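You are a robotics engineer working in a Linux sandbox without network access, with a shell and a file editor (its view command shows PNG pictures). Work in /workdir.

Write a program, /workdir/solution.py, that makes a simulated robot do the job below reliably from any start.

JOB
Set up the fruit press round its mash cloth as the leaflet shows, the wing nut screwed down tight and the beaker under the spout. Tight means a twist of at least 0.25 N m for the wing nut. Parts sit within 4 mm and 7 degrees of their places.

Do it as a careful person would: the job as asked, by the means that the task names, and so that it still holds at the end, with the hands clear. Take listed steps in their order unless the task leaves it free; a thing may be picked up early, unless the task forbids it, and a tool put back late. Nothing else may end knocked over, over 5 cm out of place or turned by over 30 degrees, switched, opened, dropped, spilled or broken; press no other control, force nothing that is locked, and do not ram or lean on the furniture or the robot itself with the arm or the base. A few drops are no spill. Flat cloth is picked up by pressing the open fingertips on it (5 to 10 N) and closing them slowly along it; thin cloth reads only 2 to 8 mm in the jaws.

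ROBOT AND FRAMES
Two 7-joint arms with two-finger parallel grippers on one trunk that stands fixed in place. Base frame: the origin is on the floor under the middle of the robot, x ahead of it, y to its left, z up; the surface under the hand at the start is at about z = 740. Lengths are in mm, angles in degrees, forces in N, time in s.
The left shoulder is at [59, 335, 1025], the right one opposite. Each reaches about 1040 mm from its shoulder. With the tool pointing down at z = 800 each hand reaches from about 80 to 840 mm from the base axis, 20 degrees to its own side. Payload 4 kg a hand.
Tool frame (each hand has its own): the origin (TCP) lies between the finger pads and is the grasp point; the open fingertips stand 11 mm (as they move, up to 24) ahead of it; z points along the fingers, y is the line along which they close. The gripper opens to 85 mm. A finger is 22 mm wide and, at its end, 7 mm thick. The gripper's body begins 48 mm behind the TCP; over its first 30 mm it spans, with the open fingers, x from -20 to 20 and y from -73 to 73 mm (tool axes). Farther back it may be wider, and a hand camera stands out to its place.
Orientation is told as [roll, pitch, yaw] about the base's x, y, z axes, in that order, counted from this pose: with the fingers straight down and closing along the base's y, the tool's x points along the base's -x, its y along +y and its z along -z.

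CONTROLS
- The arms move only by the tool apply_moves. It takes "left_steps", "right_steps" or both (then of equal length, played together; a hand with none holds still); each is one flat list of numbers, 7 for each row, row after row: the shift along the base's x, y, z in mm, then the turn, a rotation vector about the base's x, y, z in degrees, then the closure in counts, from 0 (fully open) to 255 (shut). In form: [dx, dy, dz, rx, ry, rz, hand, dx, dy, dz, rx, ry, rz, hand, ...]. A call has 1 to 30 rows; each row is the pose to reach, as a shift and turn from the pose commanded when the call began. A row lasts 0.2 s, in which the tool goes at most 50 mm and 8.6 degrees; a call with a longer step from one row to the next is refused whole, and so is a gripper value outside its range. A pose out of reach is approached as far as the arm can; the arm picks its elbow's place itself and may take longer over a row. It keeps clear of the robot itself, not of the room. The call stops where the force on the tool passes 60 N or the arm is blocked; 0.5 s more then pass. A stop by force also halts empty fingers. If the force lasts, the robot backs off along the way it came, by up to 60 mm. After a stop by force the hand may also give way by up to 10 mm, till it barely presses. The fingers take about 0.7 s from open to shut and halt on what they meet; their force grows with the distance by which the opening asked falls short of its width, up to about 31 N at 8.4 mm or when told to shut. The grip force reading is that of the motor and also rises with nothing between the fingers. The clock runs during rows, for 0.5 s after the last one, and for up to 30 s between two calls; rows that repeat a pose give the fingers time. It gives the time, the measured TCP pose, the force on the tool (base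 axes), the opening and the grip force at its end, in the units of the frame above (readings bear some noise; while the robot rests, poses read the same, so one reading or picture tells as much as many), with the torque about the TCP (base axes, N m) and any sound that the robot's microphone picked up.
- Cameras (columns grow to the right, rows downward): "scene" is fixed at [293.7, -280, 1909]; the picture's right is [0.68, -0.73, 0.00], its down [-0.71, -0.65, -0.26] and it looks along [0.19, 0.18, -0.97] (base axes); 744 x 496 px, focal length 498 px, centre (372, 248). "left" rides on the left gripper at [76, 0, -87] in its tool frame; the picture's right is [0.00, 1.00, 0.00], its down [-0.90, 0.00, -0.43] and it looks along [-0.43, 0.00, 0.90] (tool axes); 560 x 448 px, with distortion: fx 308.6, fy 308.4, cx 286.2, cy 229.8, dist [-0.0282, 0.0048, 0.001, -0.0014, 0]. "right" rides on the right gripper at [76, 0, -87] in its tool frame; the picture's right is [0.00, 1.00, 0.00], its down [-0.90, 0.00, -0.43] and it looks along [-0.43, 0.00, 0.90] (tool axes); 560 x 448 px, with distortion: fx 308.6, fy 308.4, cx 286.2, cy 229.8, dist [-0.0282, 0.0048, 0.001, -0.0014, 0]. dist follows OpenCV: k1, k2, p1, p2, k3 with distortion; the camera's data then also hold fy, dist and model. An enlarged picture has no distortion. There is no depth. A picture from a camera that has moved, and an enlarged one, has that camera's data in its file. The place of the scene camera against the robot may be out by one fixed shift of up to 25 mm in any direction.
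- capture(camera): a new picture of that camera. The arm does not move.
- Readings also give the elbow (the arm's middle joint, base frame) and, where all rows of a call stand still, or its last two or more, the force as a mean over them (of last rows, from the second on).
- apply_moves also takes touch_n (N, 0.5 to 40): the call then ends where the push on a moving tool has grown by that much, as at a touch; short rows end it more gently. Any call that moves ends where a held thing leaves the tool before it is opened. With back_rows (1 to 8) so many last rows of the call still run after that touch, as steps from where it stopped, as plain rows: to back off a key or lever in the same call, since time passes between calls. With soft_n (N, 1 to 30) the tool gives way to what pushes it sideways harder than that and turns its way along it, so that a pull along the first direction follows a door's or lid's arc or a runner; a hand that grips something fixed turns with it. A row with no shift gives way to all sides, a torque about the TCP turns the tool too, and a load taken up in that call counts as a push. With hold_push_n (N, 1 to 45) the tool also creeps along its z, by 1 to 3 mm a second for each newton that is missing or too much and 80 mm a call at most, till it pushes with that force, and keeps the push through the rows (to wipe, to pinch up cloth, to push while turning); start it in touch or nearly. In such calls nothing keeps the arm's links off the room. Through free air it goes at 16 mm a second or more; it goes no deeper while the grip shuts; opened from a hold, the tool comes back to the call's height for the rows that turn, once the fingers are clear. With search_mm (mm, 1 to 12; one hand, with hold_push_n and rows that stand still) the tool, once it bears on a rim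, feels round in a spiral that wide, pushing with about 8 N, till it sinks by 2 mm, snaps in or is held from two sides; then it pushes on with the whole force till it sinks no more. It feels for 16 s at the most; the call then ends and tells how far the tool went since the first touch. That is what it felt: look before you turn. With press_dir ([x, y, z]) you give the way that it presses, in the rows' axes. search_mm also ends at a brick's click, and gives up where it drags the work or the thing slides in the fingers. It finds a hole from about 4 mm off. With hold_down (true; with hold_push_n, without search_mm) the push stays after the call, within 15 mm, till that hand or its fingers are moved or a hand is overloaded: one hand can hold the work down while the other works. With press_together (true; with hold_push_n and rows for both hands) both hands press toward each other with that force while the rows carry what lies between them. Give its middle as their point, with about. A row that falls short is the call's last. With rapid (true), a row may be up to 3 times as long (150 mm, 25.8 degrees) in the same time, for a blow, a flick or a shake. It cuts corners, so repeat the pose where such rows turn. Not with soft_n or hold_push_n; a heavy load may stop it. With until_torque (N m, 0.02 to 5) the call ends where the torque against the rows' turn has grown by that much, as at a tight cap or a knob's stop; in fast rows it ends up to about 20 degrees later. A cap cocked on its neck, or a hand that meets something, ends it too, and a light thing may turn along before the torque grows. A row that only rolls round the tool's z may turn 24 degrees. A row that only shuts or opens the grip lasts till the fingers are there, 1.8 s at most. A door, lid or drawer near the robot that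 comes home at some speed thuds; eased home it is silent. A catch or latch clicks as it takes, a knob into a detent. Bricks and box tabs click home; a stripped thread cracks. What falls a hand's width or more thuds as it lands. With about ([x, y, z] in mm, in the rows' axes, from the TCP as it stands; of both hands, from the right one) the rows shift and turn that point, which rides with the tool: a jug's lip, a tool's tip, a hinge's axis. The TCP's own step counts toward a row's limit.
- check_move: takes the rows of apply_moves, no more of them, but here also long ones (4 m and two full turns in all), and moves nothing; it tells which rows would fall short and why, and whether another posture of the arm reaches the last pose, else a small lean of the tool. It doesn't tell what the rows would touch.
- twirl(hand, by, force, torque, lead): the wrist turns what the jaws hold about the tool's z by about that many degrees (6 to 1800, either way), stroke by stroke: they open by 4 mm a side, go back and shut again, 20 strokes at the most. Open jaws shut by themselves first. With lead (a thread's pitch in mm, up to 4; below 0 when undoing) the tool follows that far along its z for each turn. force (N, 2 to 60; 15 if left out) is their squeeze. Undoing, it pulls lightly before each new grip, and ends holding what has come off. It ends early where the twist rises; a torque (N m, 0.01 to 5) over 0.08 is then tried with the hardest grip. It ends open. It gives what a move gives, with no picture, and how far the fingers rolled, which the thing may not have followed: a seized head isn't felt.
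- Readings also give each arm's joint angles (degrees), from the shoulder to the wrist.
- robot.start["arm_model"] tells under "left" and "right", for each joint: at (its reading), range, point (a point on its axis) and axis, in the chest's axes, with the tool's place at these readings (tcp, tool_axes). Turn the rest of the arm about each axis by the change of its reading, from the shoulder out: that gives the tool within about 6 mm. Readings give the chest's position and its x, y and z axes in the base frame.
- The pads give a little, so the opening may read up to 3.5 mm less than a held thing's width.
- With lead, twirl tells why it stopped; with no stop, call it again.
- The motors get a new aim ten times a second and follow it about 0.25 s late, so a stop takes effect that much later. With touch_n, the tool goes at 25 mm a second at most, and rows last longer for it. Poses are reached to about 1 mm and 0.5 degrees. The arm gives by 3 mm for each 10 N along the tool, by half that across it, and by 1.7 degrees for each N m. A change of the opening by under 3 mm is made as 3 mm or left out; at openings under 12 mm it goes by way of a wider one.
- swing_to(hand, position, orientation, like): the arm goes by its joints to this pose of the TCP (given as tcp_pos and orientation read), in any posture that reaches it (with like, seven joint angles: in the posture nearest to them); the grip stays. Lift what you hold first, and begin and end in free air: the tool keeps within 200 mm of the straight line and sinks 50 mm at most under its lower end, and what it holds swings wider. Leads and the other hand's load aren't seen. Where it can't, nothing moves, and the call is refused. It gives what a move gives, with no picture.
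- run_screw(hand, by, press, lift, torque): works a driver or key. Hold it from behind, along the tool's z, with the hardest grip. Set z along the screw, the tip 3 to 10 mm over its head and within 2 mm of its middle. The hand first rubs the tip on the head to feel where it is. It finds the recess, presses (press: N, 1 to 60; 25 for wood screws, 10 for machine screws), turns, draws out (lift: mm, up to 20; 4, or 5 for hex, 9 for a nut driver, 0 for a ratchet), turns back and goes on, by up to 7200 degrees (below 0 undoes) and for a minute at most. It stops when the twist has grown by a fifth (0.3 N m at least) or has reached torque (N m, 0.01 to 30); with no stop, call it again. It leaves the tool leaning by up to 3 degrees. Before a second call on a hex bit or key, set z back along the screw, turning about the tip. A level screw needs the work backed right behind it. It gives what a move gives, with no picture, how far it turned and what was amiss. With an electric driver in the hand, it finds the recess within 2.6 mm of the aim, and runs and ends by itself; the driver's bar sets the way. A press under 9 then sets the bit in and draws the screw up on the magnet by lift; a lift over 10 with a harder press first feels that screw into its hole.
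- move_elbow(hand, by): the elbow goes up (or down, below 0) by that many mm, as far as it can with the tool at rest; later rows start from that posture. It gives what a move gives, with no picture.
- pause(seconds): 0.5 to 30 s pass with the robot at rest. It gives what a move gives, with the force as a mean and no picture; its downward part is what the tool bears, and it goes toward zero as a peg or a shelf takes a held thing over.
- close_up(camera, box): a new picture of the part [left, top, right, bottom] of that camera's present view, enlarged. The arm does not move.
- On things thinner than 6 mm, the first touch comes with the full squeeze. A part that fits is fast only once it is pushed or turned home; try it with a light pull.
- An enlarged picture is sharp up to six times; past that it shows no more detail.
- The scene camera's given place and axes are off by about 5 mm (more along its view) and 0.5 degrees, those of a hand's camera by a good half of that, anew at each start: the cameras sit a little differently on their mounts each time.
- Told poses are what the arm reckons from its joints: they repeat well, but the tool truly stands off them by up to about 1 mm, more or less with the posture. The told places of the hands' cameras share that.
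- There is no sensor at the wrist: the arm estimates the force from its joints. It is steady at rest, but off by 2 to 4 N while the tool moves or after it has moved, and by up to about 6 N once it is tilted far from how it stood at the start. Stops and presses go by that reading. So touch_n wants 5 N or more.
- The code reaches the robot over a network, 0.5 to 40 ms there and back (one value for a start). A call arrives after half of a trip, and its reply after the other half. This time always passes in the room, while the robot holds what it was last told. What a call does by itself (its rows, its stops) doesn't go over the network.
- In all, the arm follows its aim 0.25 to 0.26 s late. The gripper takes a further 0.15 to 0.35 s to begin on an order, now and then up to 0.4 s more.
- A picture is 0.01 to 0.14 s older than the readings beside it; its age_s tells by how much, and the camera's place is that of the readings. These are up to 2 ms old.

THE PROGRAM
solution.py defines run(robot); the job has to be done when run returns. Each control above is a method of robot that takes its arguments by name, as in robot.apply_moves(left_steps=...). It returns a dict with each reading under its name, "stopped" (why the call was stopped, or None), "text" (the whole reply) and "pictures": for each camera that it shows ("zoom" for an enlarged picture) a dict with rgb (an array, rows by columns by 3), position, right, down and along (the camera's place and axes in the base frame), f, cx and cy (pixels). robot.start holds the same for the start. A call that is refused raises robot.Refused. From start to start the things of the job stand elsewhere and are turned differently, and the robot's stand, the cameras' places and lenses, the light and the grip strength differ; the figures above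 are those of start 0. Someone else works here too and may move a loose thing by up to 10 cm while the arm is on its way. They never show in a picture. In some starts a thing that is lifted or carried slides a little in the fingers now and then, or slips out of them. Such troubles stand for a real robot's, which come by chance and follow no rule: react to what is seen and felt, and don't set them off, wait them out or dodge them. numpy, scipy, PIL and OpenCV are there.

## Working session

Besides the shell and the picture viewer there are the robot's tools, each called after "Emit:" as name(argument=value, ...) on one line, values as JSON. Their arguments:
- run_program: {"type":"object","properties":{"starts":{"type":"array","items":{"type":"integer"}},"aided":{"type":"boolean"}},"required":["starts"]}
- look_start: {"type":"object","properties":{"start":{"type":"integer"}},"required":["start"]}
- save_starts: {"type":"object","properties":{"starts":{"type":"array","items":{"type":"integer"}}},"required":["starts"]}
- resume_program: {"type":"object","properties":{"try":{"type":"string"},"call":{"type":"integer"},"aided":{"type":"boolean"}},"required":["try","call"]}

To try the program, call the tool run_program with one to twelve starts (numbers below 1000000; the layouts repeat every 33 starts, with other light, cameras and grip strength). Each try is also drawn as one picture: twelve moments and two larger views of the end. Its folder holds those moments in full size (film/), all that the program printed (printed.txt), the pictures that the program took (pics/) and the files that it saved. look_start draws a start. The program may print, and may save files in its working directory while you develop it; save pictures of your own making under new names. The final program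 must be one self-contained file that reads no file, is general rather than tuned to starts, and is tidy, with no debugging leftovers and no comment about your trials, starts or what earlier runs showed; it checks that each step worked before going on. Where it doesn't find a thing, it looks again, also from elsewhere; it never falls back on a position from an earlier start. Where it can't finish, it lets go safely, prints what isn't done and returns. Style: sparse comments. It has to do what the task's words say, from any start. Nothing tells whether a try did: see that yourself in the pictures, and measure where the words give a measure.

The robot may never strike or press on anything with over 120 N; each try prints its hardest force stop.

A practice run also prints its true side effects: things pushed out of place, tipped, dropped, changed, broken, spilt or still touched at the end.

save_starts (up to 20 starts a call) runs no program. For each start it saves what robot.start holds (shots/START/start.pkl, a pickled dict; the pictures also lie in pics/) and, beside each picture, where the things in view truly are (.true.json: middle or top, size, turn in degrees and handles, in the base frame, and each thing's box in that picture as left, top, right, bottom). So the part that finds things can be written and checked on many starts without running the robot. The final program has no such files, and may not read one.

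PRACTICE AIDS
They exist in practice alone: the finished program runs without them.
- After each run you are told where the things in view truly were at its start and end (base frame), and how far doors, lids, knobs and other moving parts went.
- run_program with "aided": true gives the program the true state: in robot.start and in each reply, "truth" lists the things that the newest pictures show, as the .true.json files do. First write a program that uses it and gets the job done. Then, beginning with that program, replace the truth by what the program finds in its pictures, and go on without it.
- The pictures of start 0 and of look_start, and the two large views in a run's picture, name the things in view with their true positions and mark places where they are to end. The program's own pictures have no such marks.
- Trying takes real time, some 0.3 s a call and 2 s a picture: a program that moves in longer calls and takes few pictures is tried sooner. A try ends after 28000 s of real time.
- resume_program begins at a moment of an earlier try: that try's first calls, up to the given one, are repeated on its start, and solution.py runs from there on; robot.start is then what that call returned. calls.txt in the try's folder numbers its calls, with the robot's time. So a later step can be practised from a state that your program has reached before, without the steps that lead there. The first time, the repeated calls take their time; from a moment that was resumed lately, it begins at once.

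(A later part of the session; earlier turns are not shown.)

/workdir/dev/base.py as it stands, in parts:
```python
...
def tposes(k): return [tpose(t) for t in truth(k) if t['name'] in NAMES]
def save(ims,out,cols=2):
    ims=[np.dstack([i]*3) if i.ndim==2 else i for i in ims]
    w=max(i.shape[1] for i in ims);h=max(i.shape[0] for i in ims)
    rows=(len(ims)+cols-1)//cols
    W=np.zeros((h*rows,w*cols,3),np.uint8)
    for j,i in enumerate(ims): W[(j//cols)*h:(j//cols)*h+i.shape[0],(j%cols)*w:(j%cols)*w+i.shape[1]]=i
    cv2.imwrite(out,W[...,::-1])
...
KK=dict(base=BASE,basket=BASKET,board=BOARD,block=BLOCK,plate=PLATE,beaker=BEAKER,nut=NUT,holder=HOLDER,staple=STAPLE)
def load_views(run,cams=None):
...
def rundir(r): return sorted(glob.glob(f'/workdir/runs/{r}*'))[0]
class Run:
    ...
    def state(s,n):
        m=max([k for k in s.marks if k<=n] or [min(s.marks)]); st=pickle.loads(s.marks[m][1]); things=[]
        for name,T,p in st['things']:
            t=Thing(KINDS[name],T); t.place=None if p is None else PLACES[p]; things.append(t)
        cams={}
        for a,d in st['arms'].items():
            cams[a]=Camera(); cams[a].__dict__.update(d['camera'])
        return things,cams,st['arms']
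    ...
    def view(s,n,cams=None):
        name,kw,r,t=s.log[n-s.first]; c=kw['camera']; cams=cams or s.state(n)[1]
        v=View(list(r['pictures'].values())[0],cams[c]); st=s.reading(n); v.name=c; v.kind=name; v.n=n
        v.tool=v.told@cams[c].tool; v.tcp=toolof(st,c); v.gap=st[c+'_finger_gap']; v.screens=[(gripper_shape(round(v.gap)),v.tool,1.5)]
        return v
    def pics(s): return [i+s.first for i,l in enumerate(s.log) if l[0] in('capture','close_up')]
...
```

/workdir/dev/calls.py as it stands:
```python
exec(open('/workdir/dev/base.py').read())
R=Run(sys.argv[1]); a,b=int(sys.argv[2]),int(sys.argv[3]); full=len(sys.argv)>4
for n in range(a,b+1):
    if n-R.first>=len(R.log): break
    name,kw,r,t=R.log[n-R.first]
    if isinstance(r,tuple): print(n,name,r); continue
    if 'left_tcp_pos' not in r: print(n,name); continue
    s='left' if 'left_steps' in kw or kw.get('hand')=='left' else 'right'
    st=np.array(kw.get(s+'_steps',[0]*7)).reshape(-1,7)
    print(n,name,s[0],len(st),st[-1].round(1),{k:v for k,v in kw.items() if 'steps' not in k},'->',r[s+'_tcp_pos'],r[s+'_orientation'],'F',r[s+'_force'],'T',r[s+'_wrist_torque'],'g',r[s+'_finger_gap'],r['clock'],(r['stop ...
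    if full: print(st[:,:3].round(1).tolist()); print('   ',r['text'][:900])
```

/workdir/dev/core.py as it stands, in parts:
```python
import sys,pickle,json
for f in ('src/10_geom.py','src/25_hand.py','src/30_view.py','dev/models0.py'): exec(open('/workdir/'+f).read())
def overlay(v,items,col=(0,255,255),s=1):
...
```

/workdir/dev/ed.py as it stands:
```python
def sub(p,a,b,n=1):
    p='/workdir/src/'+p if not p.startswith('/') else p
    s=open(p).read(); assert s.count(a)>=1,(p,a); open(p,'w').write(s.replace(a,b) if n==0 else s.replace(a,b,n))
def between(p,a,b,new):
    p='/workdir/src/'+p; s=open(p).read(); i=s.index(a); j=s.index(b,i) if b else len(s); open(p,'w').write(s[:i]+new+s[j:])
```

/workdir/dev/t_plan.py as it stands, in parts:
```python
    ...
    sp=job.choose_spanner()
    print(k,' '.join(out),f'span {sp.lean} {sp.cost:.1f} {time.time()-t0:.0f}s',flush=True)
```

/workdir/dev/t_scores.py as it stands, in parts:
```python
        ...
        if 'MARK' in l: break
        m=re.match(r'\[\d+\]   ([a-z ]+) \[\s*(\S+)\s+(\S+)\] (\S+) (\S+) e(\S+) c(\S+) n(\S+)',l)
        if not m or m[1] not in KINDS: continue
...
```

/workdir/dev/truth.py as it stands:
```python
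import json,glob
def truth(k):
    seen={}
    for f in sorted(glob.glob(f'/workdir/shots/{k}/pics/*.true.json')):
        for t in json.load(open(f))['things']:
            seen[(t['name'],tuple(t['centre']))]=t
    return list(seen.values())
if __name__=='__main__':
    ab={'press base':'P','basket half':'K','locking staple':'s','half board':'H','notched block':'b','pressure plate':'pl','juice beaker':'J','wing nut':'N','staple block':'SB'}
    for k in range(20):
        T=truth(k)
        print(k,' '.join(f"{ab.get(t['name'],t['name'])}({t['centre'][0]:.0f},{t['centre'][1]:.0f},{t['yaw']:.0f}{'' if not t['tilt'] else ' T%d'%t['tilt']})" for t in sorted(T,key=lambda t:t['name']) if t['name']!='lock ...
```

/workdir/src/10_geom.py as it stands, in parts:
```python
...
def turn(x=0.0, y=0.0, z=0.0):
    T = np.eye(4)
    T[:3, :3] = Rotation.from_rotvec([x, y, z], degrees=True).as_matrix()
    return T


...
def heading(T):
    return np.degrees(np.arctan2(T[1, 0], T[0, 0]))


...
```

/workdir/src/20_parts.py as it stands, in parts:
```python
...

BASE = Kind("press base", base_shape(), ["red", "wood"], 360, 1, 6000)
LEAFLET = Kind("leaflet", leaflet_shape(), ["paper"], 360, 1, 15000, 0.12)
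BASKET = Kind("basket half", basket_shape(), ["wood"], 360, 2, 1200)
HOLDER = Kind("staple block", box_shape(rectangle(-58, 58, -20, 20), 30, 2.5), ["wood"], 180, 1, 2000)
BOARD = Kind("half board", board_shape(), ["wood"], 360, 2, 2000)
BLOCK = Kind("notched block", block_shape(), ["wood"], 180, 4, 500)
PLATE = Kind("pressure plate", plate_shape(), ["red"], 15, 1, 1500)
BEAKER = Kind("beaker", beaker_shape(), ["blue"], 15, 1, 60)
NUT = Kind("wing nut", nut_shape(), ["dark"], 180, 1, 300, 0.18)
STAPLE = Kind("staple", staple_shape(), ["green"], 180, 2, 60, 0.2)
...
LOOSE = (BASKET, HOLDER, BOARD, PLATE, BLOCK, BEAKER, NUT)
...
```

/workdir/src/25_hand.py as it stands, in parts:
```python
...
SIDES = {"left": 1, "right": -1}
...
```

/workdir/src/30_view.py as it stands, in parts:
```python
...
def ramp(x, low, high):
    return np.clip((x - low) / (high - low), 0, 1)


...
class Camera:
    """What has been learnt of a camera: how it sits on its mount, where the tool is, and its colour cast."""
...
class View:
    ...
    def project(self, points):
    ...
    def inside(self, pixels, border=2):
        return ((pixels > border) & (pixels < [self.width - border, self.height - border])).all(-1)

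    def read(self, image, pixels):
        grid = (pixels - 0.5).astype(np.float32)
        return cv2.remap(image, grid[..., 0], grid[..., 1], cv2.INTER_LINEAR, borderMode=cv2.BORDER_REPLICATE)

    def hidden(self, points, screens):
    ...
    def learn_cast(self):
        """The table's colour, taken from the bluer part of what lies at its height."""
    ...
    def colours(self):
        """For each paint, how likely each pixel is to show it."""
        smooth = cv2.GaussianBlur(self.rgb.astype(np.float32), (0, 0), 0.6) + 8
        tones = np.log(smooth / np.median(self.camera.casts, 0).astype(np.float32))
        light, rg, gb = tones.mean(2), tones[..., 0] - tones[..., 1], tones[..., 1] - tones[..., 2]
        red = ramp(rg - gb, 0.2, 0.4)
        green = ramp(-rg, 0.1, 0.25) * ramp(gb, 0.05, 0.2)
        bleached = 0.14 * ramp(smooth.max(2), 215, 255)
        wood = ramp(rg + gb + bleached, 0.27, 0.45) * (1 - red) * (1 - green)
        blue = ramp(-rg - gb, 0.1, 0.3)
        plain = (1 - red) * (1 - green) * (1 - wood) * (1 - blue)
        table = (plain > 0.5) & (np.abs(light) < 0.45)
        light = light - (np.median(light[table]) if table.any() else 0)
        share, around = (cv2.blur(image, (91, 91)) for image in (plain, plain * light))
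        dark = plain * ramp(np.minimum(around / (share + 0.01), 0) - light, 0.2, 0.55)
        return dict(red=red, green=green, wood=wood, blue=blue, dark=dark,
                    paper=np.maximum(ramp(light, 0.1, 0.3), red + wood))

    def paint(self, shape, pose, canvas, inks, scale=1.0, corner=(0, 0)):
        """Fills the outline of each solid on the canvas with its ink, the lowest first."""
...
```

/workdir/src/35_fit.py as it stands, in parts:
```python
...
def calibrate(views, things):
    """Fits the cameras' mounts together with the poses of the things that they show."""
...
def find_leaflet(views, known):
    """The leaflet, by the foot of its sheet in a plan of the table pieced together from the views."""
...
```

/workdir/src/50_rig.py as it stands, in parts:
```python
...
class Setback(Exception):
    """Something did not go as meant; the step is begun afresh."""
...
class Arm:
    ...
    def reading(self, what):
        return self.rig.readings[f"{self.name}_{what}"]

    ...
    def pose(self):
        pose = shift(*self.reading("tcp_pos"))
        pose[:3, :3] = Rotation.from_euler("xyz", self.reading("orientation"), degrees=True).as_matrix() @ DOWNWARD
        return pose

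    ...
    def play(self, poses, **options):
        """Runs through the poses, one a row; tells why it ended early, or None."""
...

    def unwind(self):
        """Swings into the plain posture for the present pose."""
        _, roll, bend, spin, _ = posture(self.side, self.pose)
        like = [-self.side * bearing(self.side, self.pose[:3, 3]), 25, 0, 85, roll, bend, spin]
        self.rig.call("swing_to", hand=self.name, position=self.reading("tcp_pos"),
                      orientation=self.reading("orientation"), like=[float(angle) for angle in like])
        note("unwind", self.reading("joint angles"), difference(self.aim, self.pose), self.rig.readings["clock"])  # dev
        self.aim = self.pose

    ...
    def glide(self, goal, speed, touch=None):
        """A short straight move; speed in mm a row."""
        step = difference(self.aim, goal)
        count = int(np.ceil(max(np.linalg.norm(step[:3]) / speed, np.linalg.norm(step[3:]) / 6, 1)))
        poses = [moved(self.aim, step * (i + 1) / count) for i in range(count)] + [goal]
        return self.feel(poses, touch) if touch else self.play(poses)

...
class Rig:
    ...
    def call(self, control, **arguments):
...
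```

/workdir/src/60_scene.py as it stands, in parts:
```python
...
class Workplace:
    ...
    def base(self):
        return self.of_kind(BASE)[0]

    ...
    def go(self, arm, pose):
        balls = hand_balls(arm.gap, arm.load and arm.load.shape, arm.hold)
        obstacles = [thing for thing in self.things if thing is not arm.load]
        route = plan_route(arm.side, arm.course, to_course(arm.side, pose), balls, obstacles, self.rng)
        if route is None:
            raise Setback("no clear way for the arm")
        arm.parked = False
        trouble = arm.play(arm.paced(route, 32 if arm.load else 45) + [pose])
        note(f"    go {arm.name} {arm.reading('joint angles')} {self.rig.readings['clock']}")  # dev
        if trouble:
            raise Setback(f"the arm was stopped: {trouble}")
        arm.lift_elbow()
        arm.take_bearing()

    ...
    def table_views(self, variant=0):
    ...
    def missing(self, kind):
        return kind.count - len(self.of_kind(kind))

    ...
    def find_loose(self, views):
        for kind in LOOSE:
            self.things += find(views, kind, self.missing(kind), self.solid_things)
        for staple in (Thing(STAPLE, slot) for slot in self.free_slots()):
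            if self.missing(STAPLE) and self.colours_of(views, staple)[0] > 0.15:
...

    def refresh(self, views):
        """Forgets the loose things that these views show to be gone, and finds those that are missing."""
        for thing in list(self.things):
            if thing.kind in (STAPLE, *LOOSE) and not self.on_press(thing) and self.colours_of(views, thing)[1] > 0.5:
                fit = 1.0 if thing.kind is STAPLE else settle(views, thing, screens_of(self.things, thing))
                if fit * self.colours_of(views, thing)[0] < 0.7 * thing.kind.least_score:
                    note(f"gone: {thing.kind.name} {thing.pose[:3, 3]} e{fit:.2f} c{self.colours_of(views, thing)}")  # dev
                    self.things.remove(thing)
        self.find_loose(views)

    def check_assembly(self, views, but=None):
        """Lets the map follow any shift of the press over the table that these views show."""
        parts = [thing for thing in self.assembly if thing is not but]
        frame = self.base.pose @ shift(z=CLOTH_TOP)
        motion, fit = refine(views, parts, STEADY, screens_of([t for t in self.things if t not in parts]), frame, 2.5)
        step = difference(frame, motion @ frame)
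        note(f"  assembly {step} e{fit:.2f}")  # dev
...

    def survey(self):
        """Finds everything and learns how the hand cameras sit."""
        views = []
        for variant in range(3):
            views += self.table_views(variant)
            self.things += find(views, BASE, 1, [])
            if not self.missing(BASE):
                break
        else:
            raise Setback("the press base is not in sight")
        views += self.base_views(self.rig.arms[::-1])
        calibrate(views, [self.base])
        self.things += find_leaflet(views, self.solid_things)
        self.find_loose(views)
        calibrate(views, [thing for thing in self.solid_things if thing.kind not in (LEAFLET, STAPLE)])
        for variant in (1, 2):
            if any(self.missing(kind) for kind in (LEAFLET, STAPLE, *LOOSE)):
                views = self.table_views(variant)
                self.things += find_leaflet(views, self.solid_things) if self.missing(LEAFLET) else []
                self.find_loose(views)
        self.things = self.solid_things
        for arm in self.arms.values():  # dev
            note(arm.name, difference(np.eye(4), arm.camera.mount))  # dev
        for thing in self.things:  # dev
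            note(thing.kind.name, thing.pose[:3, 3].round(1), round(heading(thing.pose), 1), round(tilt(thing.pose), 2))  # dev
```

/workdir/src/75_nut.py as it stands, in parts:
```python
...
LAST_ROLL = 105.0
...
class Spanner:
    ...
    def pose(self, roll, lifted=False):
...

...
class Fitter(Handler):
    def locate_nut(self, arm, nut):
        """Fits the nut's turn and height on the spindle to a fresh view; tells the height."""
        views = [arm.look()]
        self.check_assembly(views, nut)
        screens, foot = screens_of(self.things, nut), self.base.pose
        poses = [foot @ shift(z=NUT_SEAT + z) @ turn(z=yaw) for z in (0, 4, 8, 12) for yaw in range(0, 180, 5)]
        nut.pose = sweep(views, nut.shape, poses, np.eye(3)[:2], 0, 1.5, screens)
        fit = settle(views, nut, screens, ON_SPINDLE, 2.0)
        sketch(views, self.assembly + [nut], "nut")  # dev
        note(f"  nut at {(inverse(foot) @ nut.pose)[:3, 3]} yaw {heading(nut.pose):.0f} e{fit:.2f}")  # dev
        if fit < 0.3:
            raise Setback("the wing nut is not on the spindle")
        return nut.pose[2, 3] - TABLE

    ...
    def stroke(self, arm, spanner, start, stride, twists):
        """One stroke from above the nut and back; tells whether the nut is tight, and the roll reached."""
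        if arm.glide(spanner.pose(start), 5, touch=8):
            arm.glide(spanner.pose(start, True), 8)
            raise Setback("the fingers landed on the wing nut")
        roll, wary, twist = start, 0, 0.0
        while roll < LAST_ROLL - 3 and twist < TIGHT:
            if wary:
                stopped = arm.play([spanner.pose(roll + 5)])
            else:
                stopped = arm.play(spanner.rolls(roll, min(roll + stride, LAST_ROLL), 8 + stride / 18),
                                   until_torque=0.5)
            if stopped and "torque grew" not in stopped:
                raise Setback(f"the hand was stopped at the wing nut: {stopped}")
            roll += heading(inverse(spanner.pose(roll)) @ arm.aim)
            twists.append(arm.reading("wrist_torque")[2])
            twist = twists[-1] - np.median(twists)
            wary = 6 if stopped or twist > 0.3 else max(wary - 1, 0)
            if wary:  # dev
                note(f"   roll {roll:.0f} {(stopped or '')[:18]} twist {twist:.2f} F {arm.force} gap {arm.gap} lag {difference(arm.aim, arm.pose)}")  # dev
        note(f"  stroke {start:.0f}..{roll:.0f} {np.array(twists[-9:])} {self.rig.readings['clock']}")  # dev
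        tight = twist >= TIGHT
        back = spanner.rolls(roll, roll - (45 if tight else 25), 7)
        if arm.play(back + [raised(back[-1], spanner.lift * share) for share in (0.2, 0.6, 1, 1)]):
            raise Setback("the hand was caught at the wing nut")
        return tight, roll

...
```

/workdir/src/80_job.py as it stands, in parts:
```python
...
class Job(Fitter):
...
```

```bash
cd /workdir && cat > /tmp/v.py <<'EOF'
exec(open('/workdir/dev/base.py').read())
ims=[]
for r in ('023_start4','023_start1','023_start9','023_start11','023_start16','020_start0','010_start2'):
    R=Run(r); things,cams,_=R.state(0); k=int(r.split('start')[1]); P=[T for n,T in tposes(k) if n=='nut'][0]
    I,O=[],[]; c=0
    for n in R.pics():
        if n>34: break
        v=R.view(n,cams); p=v.project(P[:3,3])
        if v.kind=='capture' and v.inside(p,40) and (P[:3,3]-v.eye)@v.pose[:3,2]>50 and not v.hidden(P[None,:3,3],v.screens)[0]:
            m=v.paint(NUT.shape,P,np.zeros(v.rgb.shape[:2],np.uint8),[1]*3); ring=cv2.dilate(m,np.ones((13,13),np.uint8))-cv2.dilate(m,np.ones((5,5),np.uint8))
            smooth=cv2.GaussianBlur(v.rgb.astype(np.float32),(0,0),1.0)+8; t=np.log(smooth/np.median(v.camera.casts,0))
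            F=np.dstack([t.mean(2),t[...,0]-t[...,1],t[...,1]-t[...,2]])
            I.append(F[cv2.erode(m,np.ones((3,3),np.uint8))>0]); O.append(F[ring>0])
            if c<2:
                M=np.array([[2.5,0,100-2.5*p[0]],[0,2.5,100-2.5*p[1]]]); c+=1
                ims+=[cv2.warpAffine(v.rgb,M,(200,200)),cv2.warpAffine((ramp(F[...,1]+F[...,2],-0.05,0.2)*255).astype(np.uint8),M,(200,200))]
    I,O=np.concatenate(I),np.concatenate(O)
    print(r,'in',np.percentile(I,[15,50,85],axis=0).T.ravel(),'ring',np.percentile(O,[15,50,85],axis=0).T.ravel())
save(ims,'/tmp/a.png',8)
EOF
python /tmp/v.py
```

```text
023_start4 in [-1.7  -1.15 -0.78  0.02  0.04  0.05 -0.    0.01  0.03] ring [-1.26 -0.65 -0.32 -0.02 -0.    0.01 -0.01 -0.    0.01]
023_start1 in [-1.56 -1.06 -0.67  0.02  0.04  0.06 -0.01  0.01  0.03] ring [-0.69 -0.38 -0.06 -0.01  0.    0.02 -0.01 -0.    0.01]
023_start9 in [-1.6  -1.07 -0.72  0.01  0.03  0.05 -0.01  0.    0.02] ring [-0.56 -0.33 -0.16 -0.01 -0.01  0.   -0.01 -0.    0.01]
023_start11 in [-1.56 -1.13 -0.77  0.01  0.03  0.04 -0.01  0.    0.02] ring [-0.81 -0.5  -0.21 -0.02 -0.01  0.01 -0.01  0.    0.01]
023_start16 in [-1.18 -0.79 -0.58  0.01  0.02  0.03 -0.01  0.    0.02] ring [-0.8  -0.14  0.01 -0.01 -0.01  0.   -0.01 -0.    0.01]
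020_start0 in [-1.54 -0.96 -0.62  0.01  0.03  0.04 -0.    0.01  0.02] ring [-0.65 -0.36 -0.13 -0.01 -0.    0.   -0.    0.    0.01]
010_start2 in [-1.41 -0.91 -0.65  0.02  0.03  0.04 -0.01  0.    0.02] ring [-0.57 -0.28 -0.12 -0.01 -0.    0.   -0.01 -0.    0.  ]
```

View /tmp/a.png

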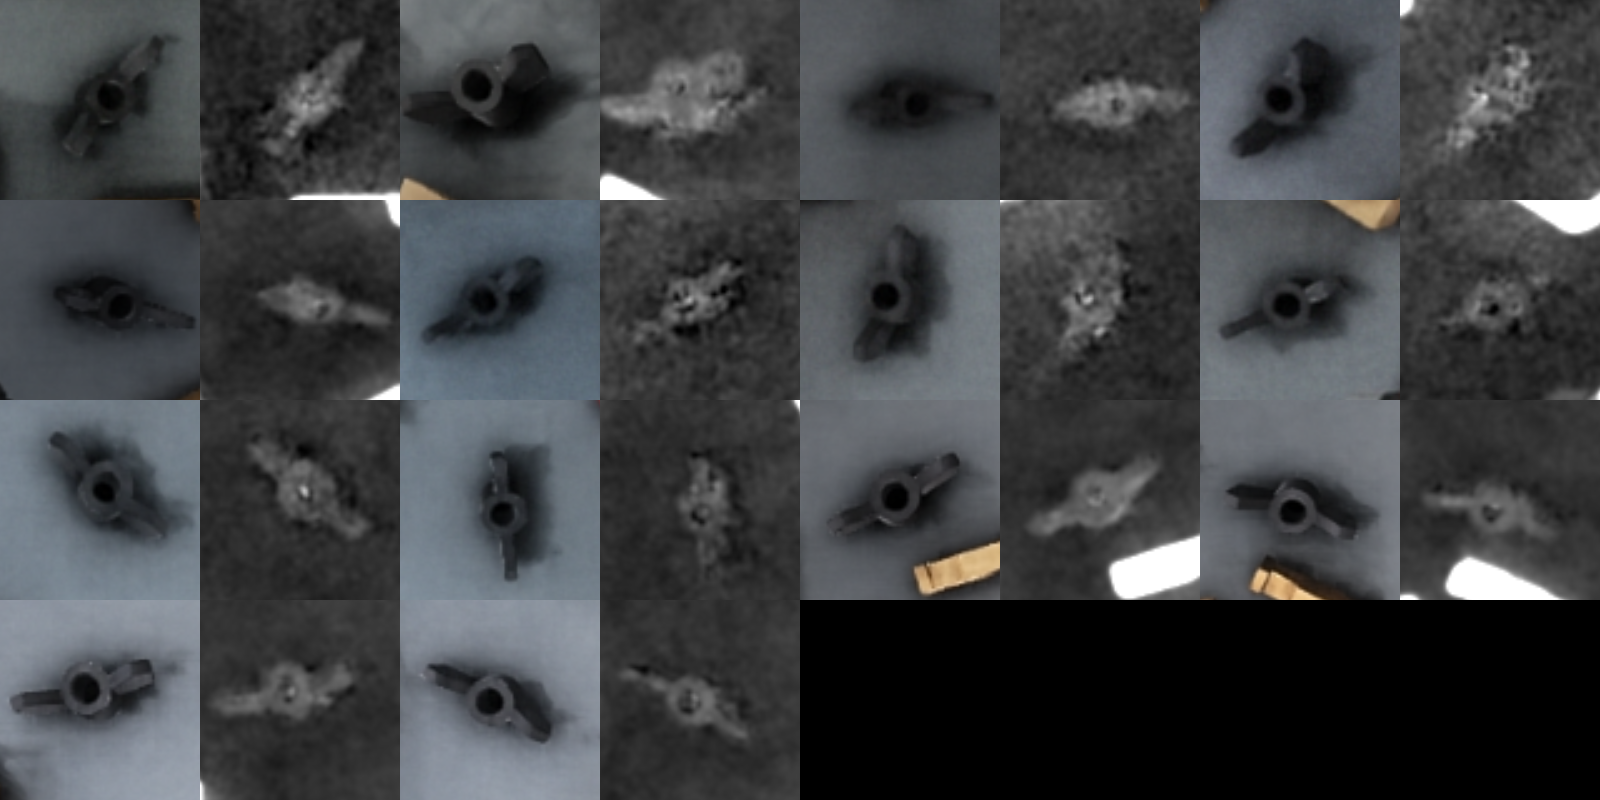

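```bash
cd /workdir && cat > /tmp/e.py <<'EOF'
exec(open('/workdir/dev/ed.py').read())
sub('75_nut.py','''            if wary:
                stopped = arm.play([spanner.pose(roll + 5)])
            else:
                stopped = arm.play(spanner.rolls(roll, min(roll + stride, LAST_ROLL), 8 + stride / 18),
                                   until_torque=0.5)
''','''            goal = roll + 5 if wary else min(roll + stride, LAST_ROLL)
            rolls = spanner.rolls(roll, goal, 8 + stride / 18)
            stopped = arm.play(rolls[-1:]) if wary else arm.play(rolls, until_torque=0.5)
''')
sub('75_nut.py','roll += heading(inverse(spanner.pose(roll)) @ arm.aim)','roll = (roll + goal) / 2 + heading(inverse(spanner.pose((roll + goal) / 2)) @ arm.aim)')
sub('60_scene.py','''        if trouble:
            raise Setback(f"the arm was stopped: {trouble}")
''','''        if trouble == "out of reach":
            arm.ease_joints()
        if trouble:
            raise Setback(f"the arm was stopped: {trouble}")
''')
sub('50_rig.py','''    def unwind(self):''','''    def ease_joints(self):
        """Frees an arm that has run into the ends of its joints."""
        last_joint = self.reading("joint angles")[6]
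        if abs(last_joint) > 168:
            self.glide(self.aim @ turn(z=-25 * self.side * np.sign(last_joint)), 10)
        self.rig.call("move_elbow", hand=self.name, by=150.0)

    def unwind(self):''')
sub('20_parts.py','["red", "wood"], 360, 1, 6000)','["red", "wood"], 360, 1, 6000, 0.12)')
sub('20_parts.py','["wood"], 360, 2, 1200)','["wood"], 360, 2, 1200, 0.22)')
sub('20_parts.py','["wood"], 180, 4, 500)','["wood"], 180, 4, 500, 0.24)')
sub('20_parts.py','["blue"], 15, 1, 60)','["blue"], 15, 1, 60, 0.2)')
sub('30_view.py','''        share, around = (cv2.blur(image, (91, 91)) for image in (plain, plain * light))
        dark = plain * ramp(np.minimum(around / (share + 0.01), 0) - light, 0.2, 0.55)
''','''        share, around, hue = (cv2.blur(plain * image, (91, 91)) for image in (1, light, rg))
        shade = np.minimum(around / (share + 0.01), 0) - light
        warmer = ramp(cv2.GaussianBlur(plain * (rg - hue / (share + 0.01)), (0, 0), 1.2), 0.004, 0.022)
        dark = plain * (0.55 * ramp(shade, 0.2, 0.55) * (1 - warmer) + warmer * ramp(shade, -0.1, 0.2))
''')
between('60_scene.py','        self.things += find_leaflet(views, self.solid_things)\n        self.find_loose','        self.things = self.solid_things','''        self.find_loose(views)
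        calibrate(views, [thing for thing in self.solid_things if thing.kind is not STAPLE])
        for variant in range(3):
            if any(self.missing(kind) for kind in (LEAFLET, STAPLE, *LOOSE)):
                views = self.table_views(variant) if variant else views
                self.find_loose(views)
                self.things += find_leaflet(views, self.solid_things) if self.missing(LEAFLET) else []
''')
EOF
python /tmp/e.py; cat > dev/t_survey.py <<'EOF'
# replays the survey on logged views
exec(open('/workdir/dev/base.py').read())
class Fake:
    start={f'{s}_{k}':v for s in SIDES for k,v in (('tcp_pos',[400,0,1000]),('orientation',[0,0,0]))}
LINES=[]; note=lambda *a: LINES.append(' '.join(map(str,a)))
for r in sys.argv[1:]:
    d=rundir(r); k=int(d.split('start')[1]); job=Job(Fake()); cams={a.name:a.camera for a in job.rig.arms}; cams['scene']=Camera()
    V=[v for v in load_views(d,cams) if v.name!='scene'][:14]; LINES.clear(); t0=time.time()
    for v in V[:8]: v.learn_cast()
    job.table_views=lambda variant=0: [] if variant else V[:8]
    job.base_views=lambda arms: V[8:]
    try: job.survey()
    except Exception as e: print('EXC',repr(e))
    T=[(KK[n],P) for n,P in tposes(k)] if k<20 else []
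    miss=[K.name for K in (LEAFLET,STAPLE,*LOOSE) if job.missing(K)]
    bad=[(t.kind.name,t.pose[:2,3].round()) for t in job.things if any(K is t.kind for K,P in T) and not any(K is t.kind and np.linalg.norm(P[:2,3]-t.pose[:2,3])<4 for K,P in T)]
    nut=sorted((tuple(map(float,re.search(r'e(\S+) c(\S+) n(\S+)',l).groups())) for l in LINES if l.startswith('  wing nut')),key=lambda a:-a[0]*a[1]*min(a[2]/.5,1))
    print(r,'missing',miss,'bad',bad,'nut',nut[:3],[l for l in LINES if l.startswith('  leaflet')][:1],f'{time.time()-t0:.0f}s',flush=True)
EOF
(python dev/t_survey.py 023_start4 023_start1 023_start9 023_start11 020_start1 009_start10 & python dev/t_survey.py 023_start16 020_start0 010_start2 023_start3 020_start11 020_start16; wait) 2>&1 | cut -c1-250
```

```text
023_start4 missing [] bad [] nut [(0.59, 0.52, 10.2), (0.22, 0.21, 2.8), (0.15, 0.04, 2.0)] ['  leaflet [ 847. -212.] -5 1109 e0.76'] 44s
023_start16 missing [] bad [] nut [(0.44, 0.62, 3.2), (0.17, 0.23, 3.0), (0.28, 0.29, 0.1)] ['  leaflet [ 808. -394.] -2 1122 e0.58'] 50s
023_start1 missing [] bad [] nut [(0.53, 0.65, 8.4), (0.29, 0.34, 1.6), (0.16, 0.07, 4.7)] ['  leaflet [ 920. -309.] -0 1220 e0.81'] 42s
020_start0 missing [] bad [] nut [(0.58, 0.68, 5.5), (0.58, 0.68, 5.5), (0.3, 0.46, 0.4)] ['  leaflet [ 775. -403.] 2 1129 e0.73'] 37s
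010_start2 missing [] bad [] nut [(0.64, 0.72, 4.4), (0.23, 0.19, 4.0), (0.21, 0.18, 2.0)] ['  leaflet [ 808. -245.] -4 1107 e0.69'] 38s
023_start9 missing [] bad [] nut [(0.56, 0.68, 8.0), (0.31, 0.32, 0.3), (0.13, 0.37, 2.0)] ['  leaflet [ 859. -168.] -4 1175 e0.76'] 41s
023_start3 missing [] bad [] nut [(0.49, 0.62, 4.7), (0.29, 0.43, 0.2), (0.22, 0.21, 2.0)] ['  leaflet [ 837. -368.] 0 1210 e0.76'] 33s
023_start11 missing [] bad [] nut [(0.44, 0.61, 9.3), (0.27, 0.21, 1.0), (0.18, 0.17, 2.7)] ['  leaflet [ 906. -332.] 0 1156 e0.74'] 42s
020_start11 missing [] bad [] nut [(0.45, 0.61, 9.3), (0.27, 0.24, 1.0), (0.21, 0.15, 2.4)] ['  leaflet [ 906. -332.] 0 1151 e0.73'] 38s
020_start1 missing [] bad [] nut [(0.53, 0.64, 8.4), (0.28, 0.37, 1.3), (0.29, 0.16, 0.2)] ['  leaflet [ 920. -309.] -0 1208 e0.80'] 46s
020_start16 missing [] bad [] nut [(0.39, 0.56, 2.3), (0.2, 0.24, 0.4), (0.18, 0.19, 3.0)] ['  leaflet [ 808. -392.] -1 1127 e0.62'] 40s
009_start10 missing [] bad [] nut [(0.53, 0.58, 8.9), (0.25, 0.28, 0.5), (0.34, 0.34, 0.1)] ['  leaflet [ 805. -233.] -4 1140 e0.69'] 35s
```

```bash
cd /workdir && cat > /tmp/e.py <<'EOF'
exec(open('/workdir/dev/ed.py').read())
between('60_scene.py','        calibrate(views, [self.base])\n','        self.things = self.solid_things','''        calibrate(views, [self.base])
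        self.find_rest(views)
        calibrate(views, [thing for thing in self.solid_things if thing.kind not in (LEAFLET, STAPLE)])
        for variant in range(3):
            if any(self.missing(kind) for kind in (LEAFLET, STAPLE, *LOOSE)):
                self.find_rest(self.table_views(variant) if variant else views)
''')
sub('60_scene.py','''    def survey(self):''','''    def find_rest(self, views):
        if self.missing(LEAFLET):
            self.things += find_leaflet(views, self.solid_things)
        self.find_loose(views)

    def survey(self):''')
sub('20_parts.py','180, 1, 300, 0.18)','180, 1, 300, 0.15)')
EOF
python /tmp/e.py; awk -F'[][]' '$2>=68 && $2<=150' runs/023_start1/notes.txt | grep -vE "assembly|MARK|elbow|\]   [a-z ]+ \[.* c.* n" | cut -c1-170 | head -50
```

```text
[68]   let go: gap 12.8 force [ 0.  -1.2  0.7] way [ 0.  0. 58.]
[70] VERIFY basket half 0.7 mm 0.1 deg e0.69/0.60
[70] === staple right cost 2.2 width 6 lean 16 clock 156.3
[71]     go left [-58.8, 17.2, -32.3, 82.6, 9.2, 82.8, 66.7] 161.8
[72]     go right [-10.1, 61.2, -16.1, 46.2, -2.0, 73.4, 90.2] 165.2
[74] confirm staple [-0.6   0.47 -0.02  0.   -0.   -0.07] e0.65 c0.76
[77]   gripped None gap 6.1 of 6 force [-1.   1.8  1.1] off [ 0.03 -0.27  0.28  0.   -0.13 -0.01]
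[81]   hold [-0.55 -0.02  1.56  0.01 -1.27 -0.01] e0.64/0.66/0.58 gap 6.1 f [ 0.1  1.7 -1.7]
[81] SETBACK, trying again: the staple cannot be put there as it is held
[81] SETBACK, trying again: the staple cannot be put there as it is held
[81] SETBACK the staple cannot be put there as it is held
[84]   hold [-0.69 -0.01  2.    0.   -1.41 -0.01] e0.60/0.66/0.64 gap 6.1 f [ 0.1  1.8 -1.7]
[85]     go right [-11.0, 61.2, -17.1, 45.5, -2.6, 74.5, 90.7] 176.8
[87]   hold [-9.12  0.08  5.48  0.32 12.04 -0.11] e0.63/0.67/0.68 gap 6.1 f [-1.1  3.7 -0.1]
[88]     go right [6.5, 36.9, -28.5, 93.2, -1.1, 53.9, 91.9] 182.3
[91]   let go: gap 22.1 force [-0.8  2.5  1.6] way [  9.12 -14.87  55.32]
[94]     go right [76.4, 57.1, 67.9, 58.0, -12.6, 67.1, -62.2] 198.8
[97]     go right [-0.9, 26.5, -30.4, 86.3, 15.0, 35.7, -1.8] 204.2
[99]     go right [-27.9, 57.5, -64.3, 58.7, 11.2, 63.5, 62.7] 206.7
[101] VERIFY basket half 0.8 mm 0.1 deg e0.68/0.67
[101] VERIFY basket half 1.0 mm 0.4 deg e0.64/0.62
[101] gone: staple [445.54 -45.7  760.4 ] e1.00 c(np.float32(-1.5132532e-11), np.float32(1.0))
[102]     go right [47.9, 1.6, -4.5, 120.2, 25.8, 39.4, -54.7] 215.1
[104]     go right [19.8, 21.2, -16.6, 87.2, 0.3, 66.2, 39.8] 218.1
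[106]     go right [-27.8, 14.3, 10.3, 83.6, -2.6, 82.4, 78.4] 222.1
[107]     go left [-50.3, -2.6, -33.2, 104.2, -2.1, 60.5, 2.9] 224.8
[109]     go left [-26.4, 44.7, -38.2, 41.9, 17.0, 84.3, 31.6] 227.5
[111]     go left [12.3, 34.4, -23.1, 62.5, 28.4, 63.4, -36.9] 230.1
[113]     go left [26.4, 13.0, -20.7, 88.2, 22.0, 76.3, -80.9] 232.5
[115]     go left [-47.6, 15.4, -16.6, 83.0, 4.4, 82.3, 71.0] 236.5
[116]     go right [-12.3, -3.2, 2.7, 105.3, 0.1, 60.3, 0.0] 239.3
[118]     go right [-15.0, 41.0, -3.2, 42.3, -9.7, 84.1, 42.6] 241.9
[120]     go right [29.0, 32.4, 9.7, 63.4, 5.1, 59.9, -23.5] 244.6
[122]     go right [54.7, 11.6, 14.9, 89.2, 14.0, 73.9, -73.4] 247.0
[124]     go right [-23.3, 14.3, 16.3, 84.0, -4.2, 82.1, 79.6] 252.2
[125]     go left [-11.4, 17.1, -1.3, 79.0, 8.4, 86.8, -110.6] 257.6
[127]     go left [2.8, 32.3, -14.8, 64.6, 32.3, 72.1, -66.3] 261.0
[129]     go left [34.7, 41.9, -13.8, 55.3, 44.3, 76.8, -82.4] 263.7
[131]     go left [-16.1, 36.6, -73.5, 72.7, 27.2, 91.3, 68.8] 268.9
[134]     go left [-32.1, 14.3, 4.6, 83.5, -1.3, 82.3, 76.8] 274.8
[135]     go right [12.1, 18.1, 31.9, 80.1, -0.9, 86.1, -101.3] 280.1
[137]     go right [18.7, 31.5, 15.6, 65.1, 12.9, 68.1, -54.8] 283.6
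[139]     go right [47.6, 41.2, 15.5, 56.1, 23.5, 70.6, -72.6] 286.2
[141]     go right [-0.5, 24.0, -34.7, 73.4, 4.9, 86.1, 87.9] 291.4
[143]     go right [-39.2, 14.7, -4.9, 83.3, 1.1, 82.1, 74.5] 296.3
[144]     go left [-0.4, 25.9, -6.9, 69.9, 10.6, 90.0, 53.7] 298.7
[146]     go left [-50.6, 36.9, -14.1, 76.1, -39.2, 68.2, 99.5] 301.5
[148]     go left [3.3, 21.6, -5.0, 89.4, -18.9, 37.3, 34.5] 304.4
[150]     go left [27.1, 29.3, 5.0, 60.6, -2.5, 90.8, -7.7] 306.6
```

```bash
cd /workdir && cat > /tmp/v.py <<'EOF'
exec(open('/workdir/dev/base.py').read())
R=Run('023_start1'); things,cams,_=R.state(70)
ims=[R.view(n,cams).rgb for n in (74,81,84,86,87)]+[cv2.imread(R.dir+'/sk_074_confirm1.jpg')[...,::-1]]
save([cv2.resize(i,(560,448)) for i in ims],'/tmp/a.png',3)
EOF
python /tmp/v.py; python dev/calls.py 023_start1 75 91 | cut -c1-200
```

```text
75 apply_moves r 3 [ -0.1   0.2 -12.9  -0.    0.1  -0.  183. ] {} -> [727.7, -298.0, 834.6] [0.1, 16.0, -92.5] F [1.0, 1.2, 0.3] T [-0.18, 0.08, 0.08] g 24.0 166.5 
76 apply_moves r 8 [  0.   0. -32.   0.   0.   0. 183.] {'touch_n': 8} -> [727.6, -298.4, 802.5] [0.1, 16.0, -92.5] F [-1.0, 1.9, 1.1] T [-0.32, -0.16, 0.01] g 24.0 168.7 
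77 apply_moves r 2 [  0.   0.   0.   0.   0.   0. 255.] {} -> [727.7, -298.4, 802.5] [0.1, 16.0, -92.5] F [-1.0, 1.8, 1.1] T [-0.32, -0.16, 0.02] g 6.1 170.2 
78 apply_moves r 6 [  0.   0.  25.   0.   0.   0. 255.] {'touch_n': 12} -> [727.7, -298.0, 827.9] [0.1, 16.0, -92.5] F [-0.4, 1.9, -0.6] T [-0.3, -0.01, -0.04] g 6.1 172.0 
79 apply_moves r 3 [  0.   0.  20.   0.   0.   0. 255.] {} -> [727.4, -298.2, 847.2] [0.1, 16.0, -92.5] F [0.1, 1.7, -1.7] T [-0.17, -0.06, -0.08] g 6.1 173.2 
80 capture
81 close_up
82 pause r 1 [0 0 0 0 0 0 0] {'seconds': 1.0} -> [727.4, -298.3, 847.1] [0.1, 16.0, -92.5] F [0.1, 1.8, -1.7] T [-0.2, -0.05, -0.07] g 6.1 175.0 
83 capture
84 close_up
85 apply_moves r 4 [  0.2  -0.2   7.2   1.4   0.    0.1 255. ] {} -> [728.1, -298.7, 854.3] [0.0, 17.4, -92.5] F [-1.1, 3.7, -0.1] T [-0.59, -0.06, 0.01] g 6.1 176.8 
86 capture
87 close_up
88 apply_moves r 23 [-279.   247.6   35.7   -0.    -0.    33.8  255. ] {} -> [449.3, -50.4, 890.2] [-0.1, 17.5, -58.8] F [0.9, 0.9, -1.5] T [0.08, 0.33, 0.23] g 6.1 182.3 
89 apply_moves r 29 [   0.     0.  -135.1    0.     0.     0.   255. ] {'touch_n': 8} -> [448.9, -50.8, 798.0] [-0.1, 17.5, -58.8] F [-1.2, 1.4, 1.6] T [-0.13, -0.09, 0.15] g 6.1 187.1 stopped in row 
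90 apply_moves r 11 [  0.   0. -43.   0.   0.   0. 255.] {'touch_n': 8} -> [449.0, -51.1, 797.7] [-0.1, 17.5, -58.8] F [-0.8, 2.3, 1.5] T [-0.54, -0.13, 0.12] g 6.1 188.3 stopped in row 4 (right hand)
91 apply_moves r 2 [  0.   0.   0.   0.   0.   0. 189.] {} -> [449.1, -51.0, 797.7] [-0.1, 17.5, -58.8] F [-0.8, 2.5, 1.6] T [-0.56, -0.13, 0.12] g 22.1 189.7 
```

View /tmp/a.png

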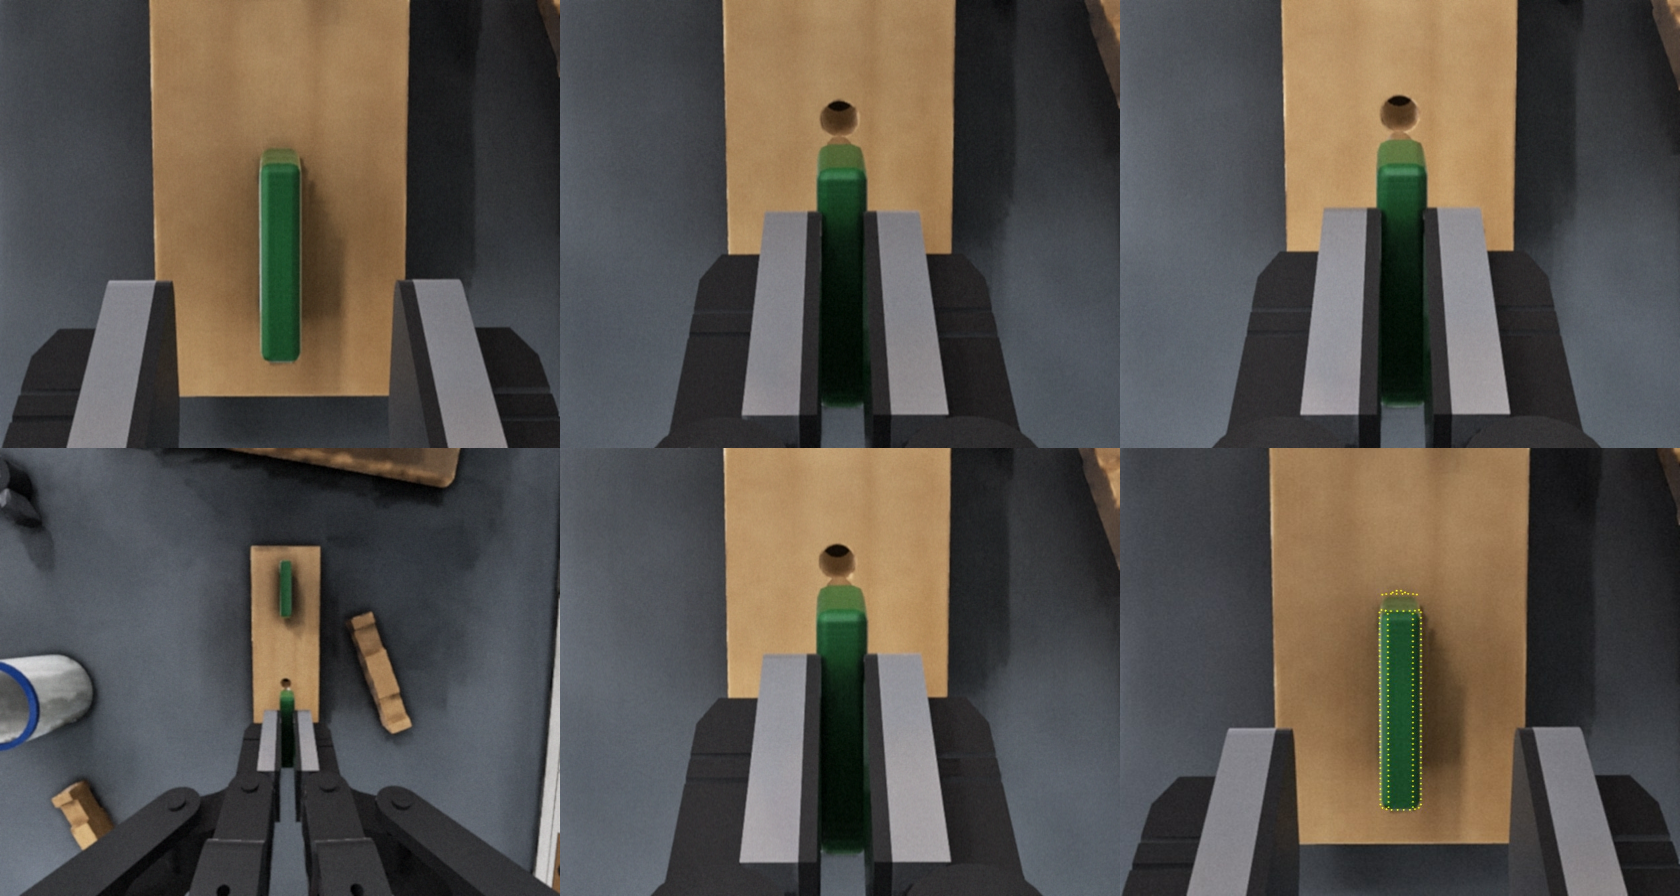

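```bash
cd /workdir && for r in 1 4 9 11 16; do awk -v r=$r '/===/{w=$3" "$4} / hold /{match($0,/e[0-9.-]+\/[0-9.-]+\/[0-9.-]+/); split(substr($0,RSTART+1,RLENGTH-1),a,"/"); n++; if(a[2]>a[1]||a[3]>a[1]){sub(/ f \[.*/,""); print r,w,$0}} END{print r,n}' runs/023_start$r/notes.txt; done | cut -c1-140; awk -F'[][]' '$2>=205 && $2<=245' runs/023_start16/notes.txt | grep -E "===|lowered|line up|SETB|hold" | cut -c1-150 | head -30
```

```text
1 staple right [81]   hold [-0.55 -0.02  1.56  0.01 -1.27 -0.01] e0.64/0.66/0.58 gap 6.1
1 staple right [84]   hold [-0.69 -0.01  2.    0.   -1.41 -0.01] e0.60/0.66/0.64 gap 6.1
1 staple right [87]   hold [-9.12  0.08  5.48  0.32 12.04 -0.11] e0.63/0.67/0.68 gap 6.1
1 12
4 33
9 lower block [197]   hold [ 1.4   0.11 -1.3   0.17 -0.82 -0.12] e0.82/0.83/0.77 gap 14.0
9 upper block [238]   hold [-0.59  0.12  0.05 -0.04  2.27  0.07] e0.70/0.71/0.68 gap 14.0
9 44
11 pressure plate [227]   hold [-0.2  -0.22  0.7   0.07 -0.73  0.01] e0.75/0.76/0.73 gap 30.0
11 wing nut [244]   hold [-0.53 -0.29  0.41 -0.17  1.56  0.59] e0.64/0.65/0.61 gap 26.7
11 beaker right [487]   hold [  1.75  -0.76   5.11  -0.   -30.99   0.23] e0.32/0.29/0.56 gap 7.6
11 47
16 basket half [64]   hold [-0.05 -1.66  0.89 -1.08 -0.14  1.5 ] e0.79/0.78/0.80 gap 8.4
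16 basket half [67]   hold [-0.44 -1.55  1.69 -0.73 -0.05  1.66] e0.69/0.70/0.71 gap 8.4
16 half board [127]   hold [ 0.48  0.32 -0.95  0.21  0.22  0.04] e0.78/0.79/0.77 gap 13.9
16 detour half [140]   hold [-0.85 -1.24  1.16  0.23 -0.04  0.14] e0.74/0.77/0.77 gap 13.9
16 detour half [142]   hold [-0.63 -1.02  0.88  0.28  0.14 -0.3 ] e0.74/0.77/0.77 gap 13.9
16 detour half [144]   hold [-0.69 -1.12  0.91  0.38  0.15 -0.15] e0.72/0.73/0.73 gap 13.9
16 half board [161]   hold [ 0.59  0.31 -0.96 -0.11  0.2   0.05] e0.80/0.81/0.77 gap 13.9
16 lower block [194]   hold [ 3.32 -1.38 -3.23 -0.57 -3.52 -0.35] e0.66/0.66/0.68 gap 13.9
16 lower block [242]   hold [-1.02 -0.86  1.73 -0.11  1.87 -0.2 ] e0.67/0.70/0.67 gap 13.9
16 lower block [244]   hold [-0.98 -0.78  1.7  -0.04  1.88 -0.32] e0.60/0.63/0.58 gap 13.9
16 lower block [246]   hold [-2.66 -1.33  3.47 -0.31  4.16  0.15] e0.68/0.69/0.71 gap 13.9
16 upper block [265]   hold [ 0.35  0.27 -0.86  0.02  0.37  0.09] e0.78/0.79/0.76 gap 13.9
16 49
[206]   hold [ 3.15 -1.4  -3.26 -0.61 -3.37 -0.24] e0.69/0.69/0.60 gap 13.9 f [-0.2  0.5  0.1]
[206]   line up [-0.1   0.09  0.11  0.03 -0.02  0.07] lag [ 0.31  0.28 -0.23 -0.01  0.   -0.02]
[207]   lowered:  left 3.5 force [-0.9  2.6  2.8] lag [ 0.98 -0.23  4.54 -0.22 -0.09 -0.13]
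[209]   hold [ 3.15 -1.41 -3.26 -0.63 -3.38 -0.22] e0.69/0.69/0.60 gap 13.9 f [-0.2  1.1  1.1]
[209]   line up [ 0.   -0.2   0.11  0.   -0.01  0.04] lag [ 0.12 -0.06 -0.25 -0.03  0.01 -0.06]
[210]   lowered:  left 3.6 force [-0.4  1.2  5.7] lag [ 0.24 -0.22  4.63 -0.22 -0.08 -0.15]
[213] SETBACK the notched block does not go into its place
[215]   hold [ 3.3  -1.29 -3.21 -0.55 -3.34 -0.25] e0.71/0.69/0.60 gap 13.9 f [-0.4  0.3 -0.4]
[233] === lower block left cost 1.7 width 14 lean 28 clock 453.9
[242]   hold [-1.02 -0.86  1.73 -0.11  1.87 -0.2 ] e0.67/0.70/0.67 gap 13.9 f [-0.4 -0.9 -1.5]
[244]   hold [-0.98 -0.78  1.7  -0.04  1.88 -0.32] e0.60/0.63/0.58 gap 13.9 f [ 0.1 -0.8  0.4]
```

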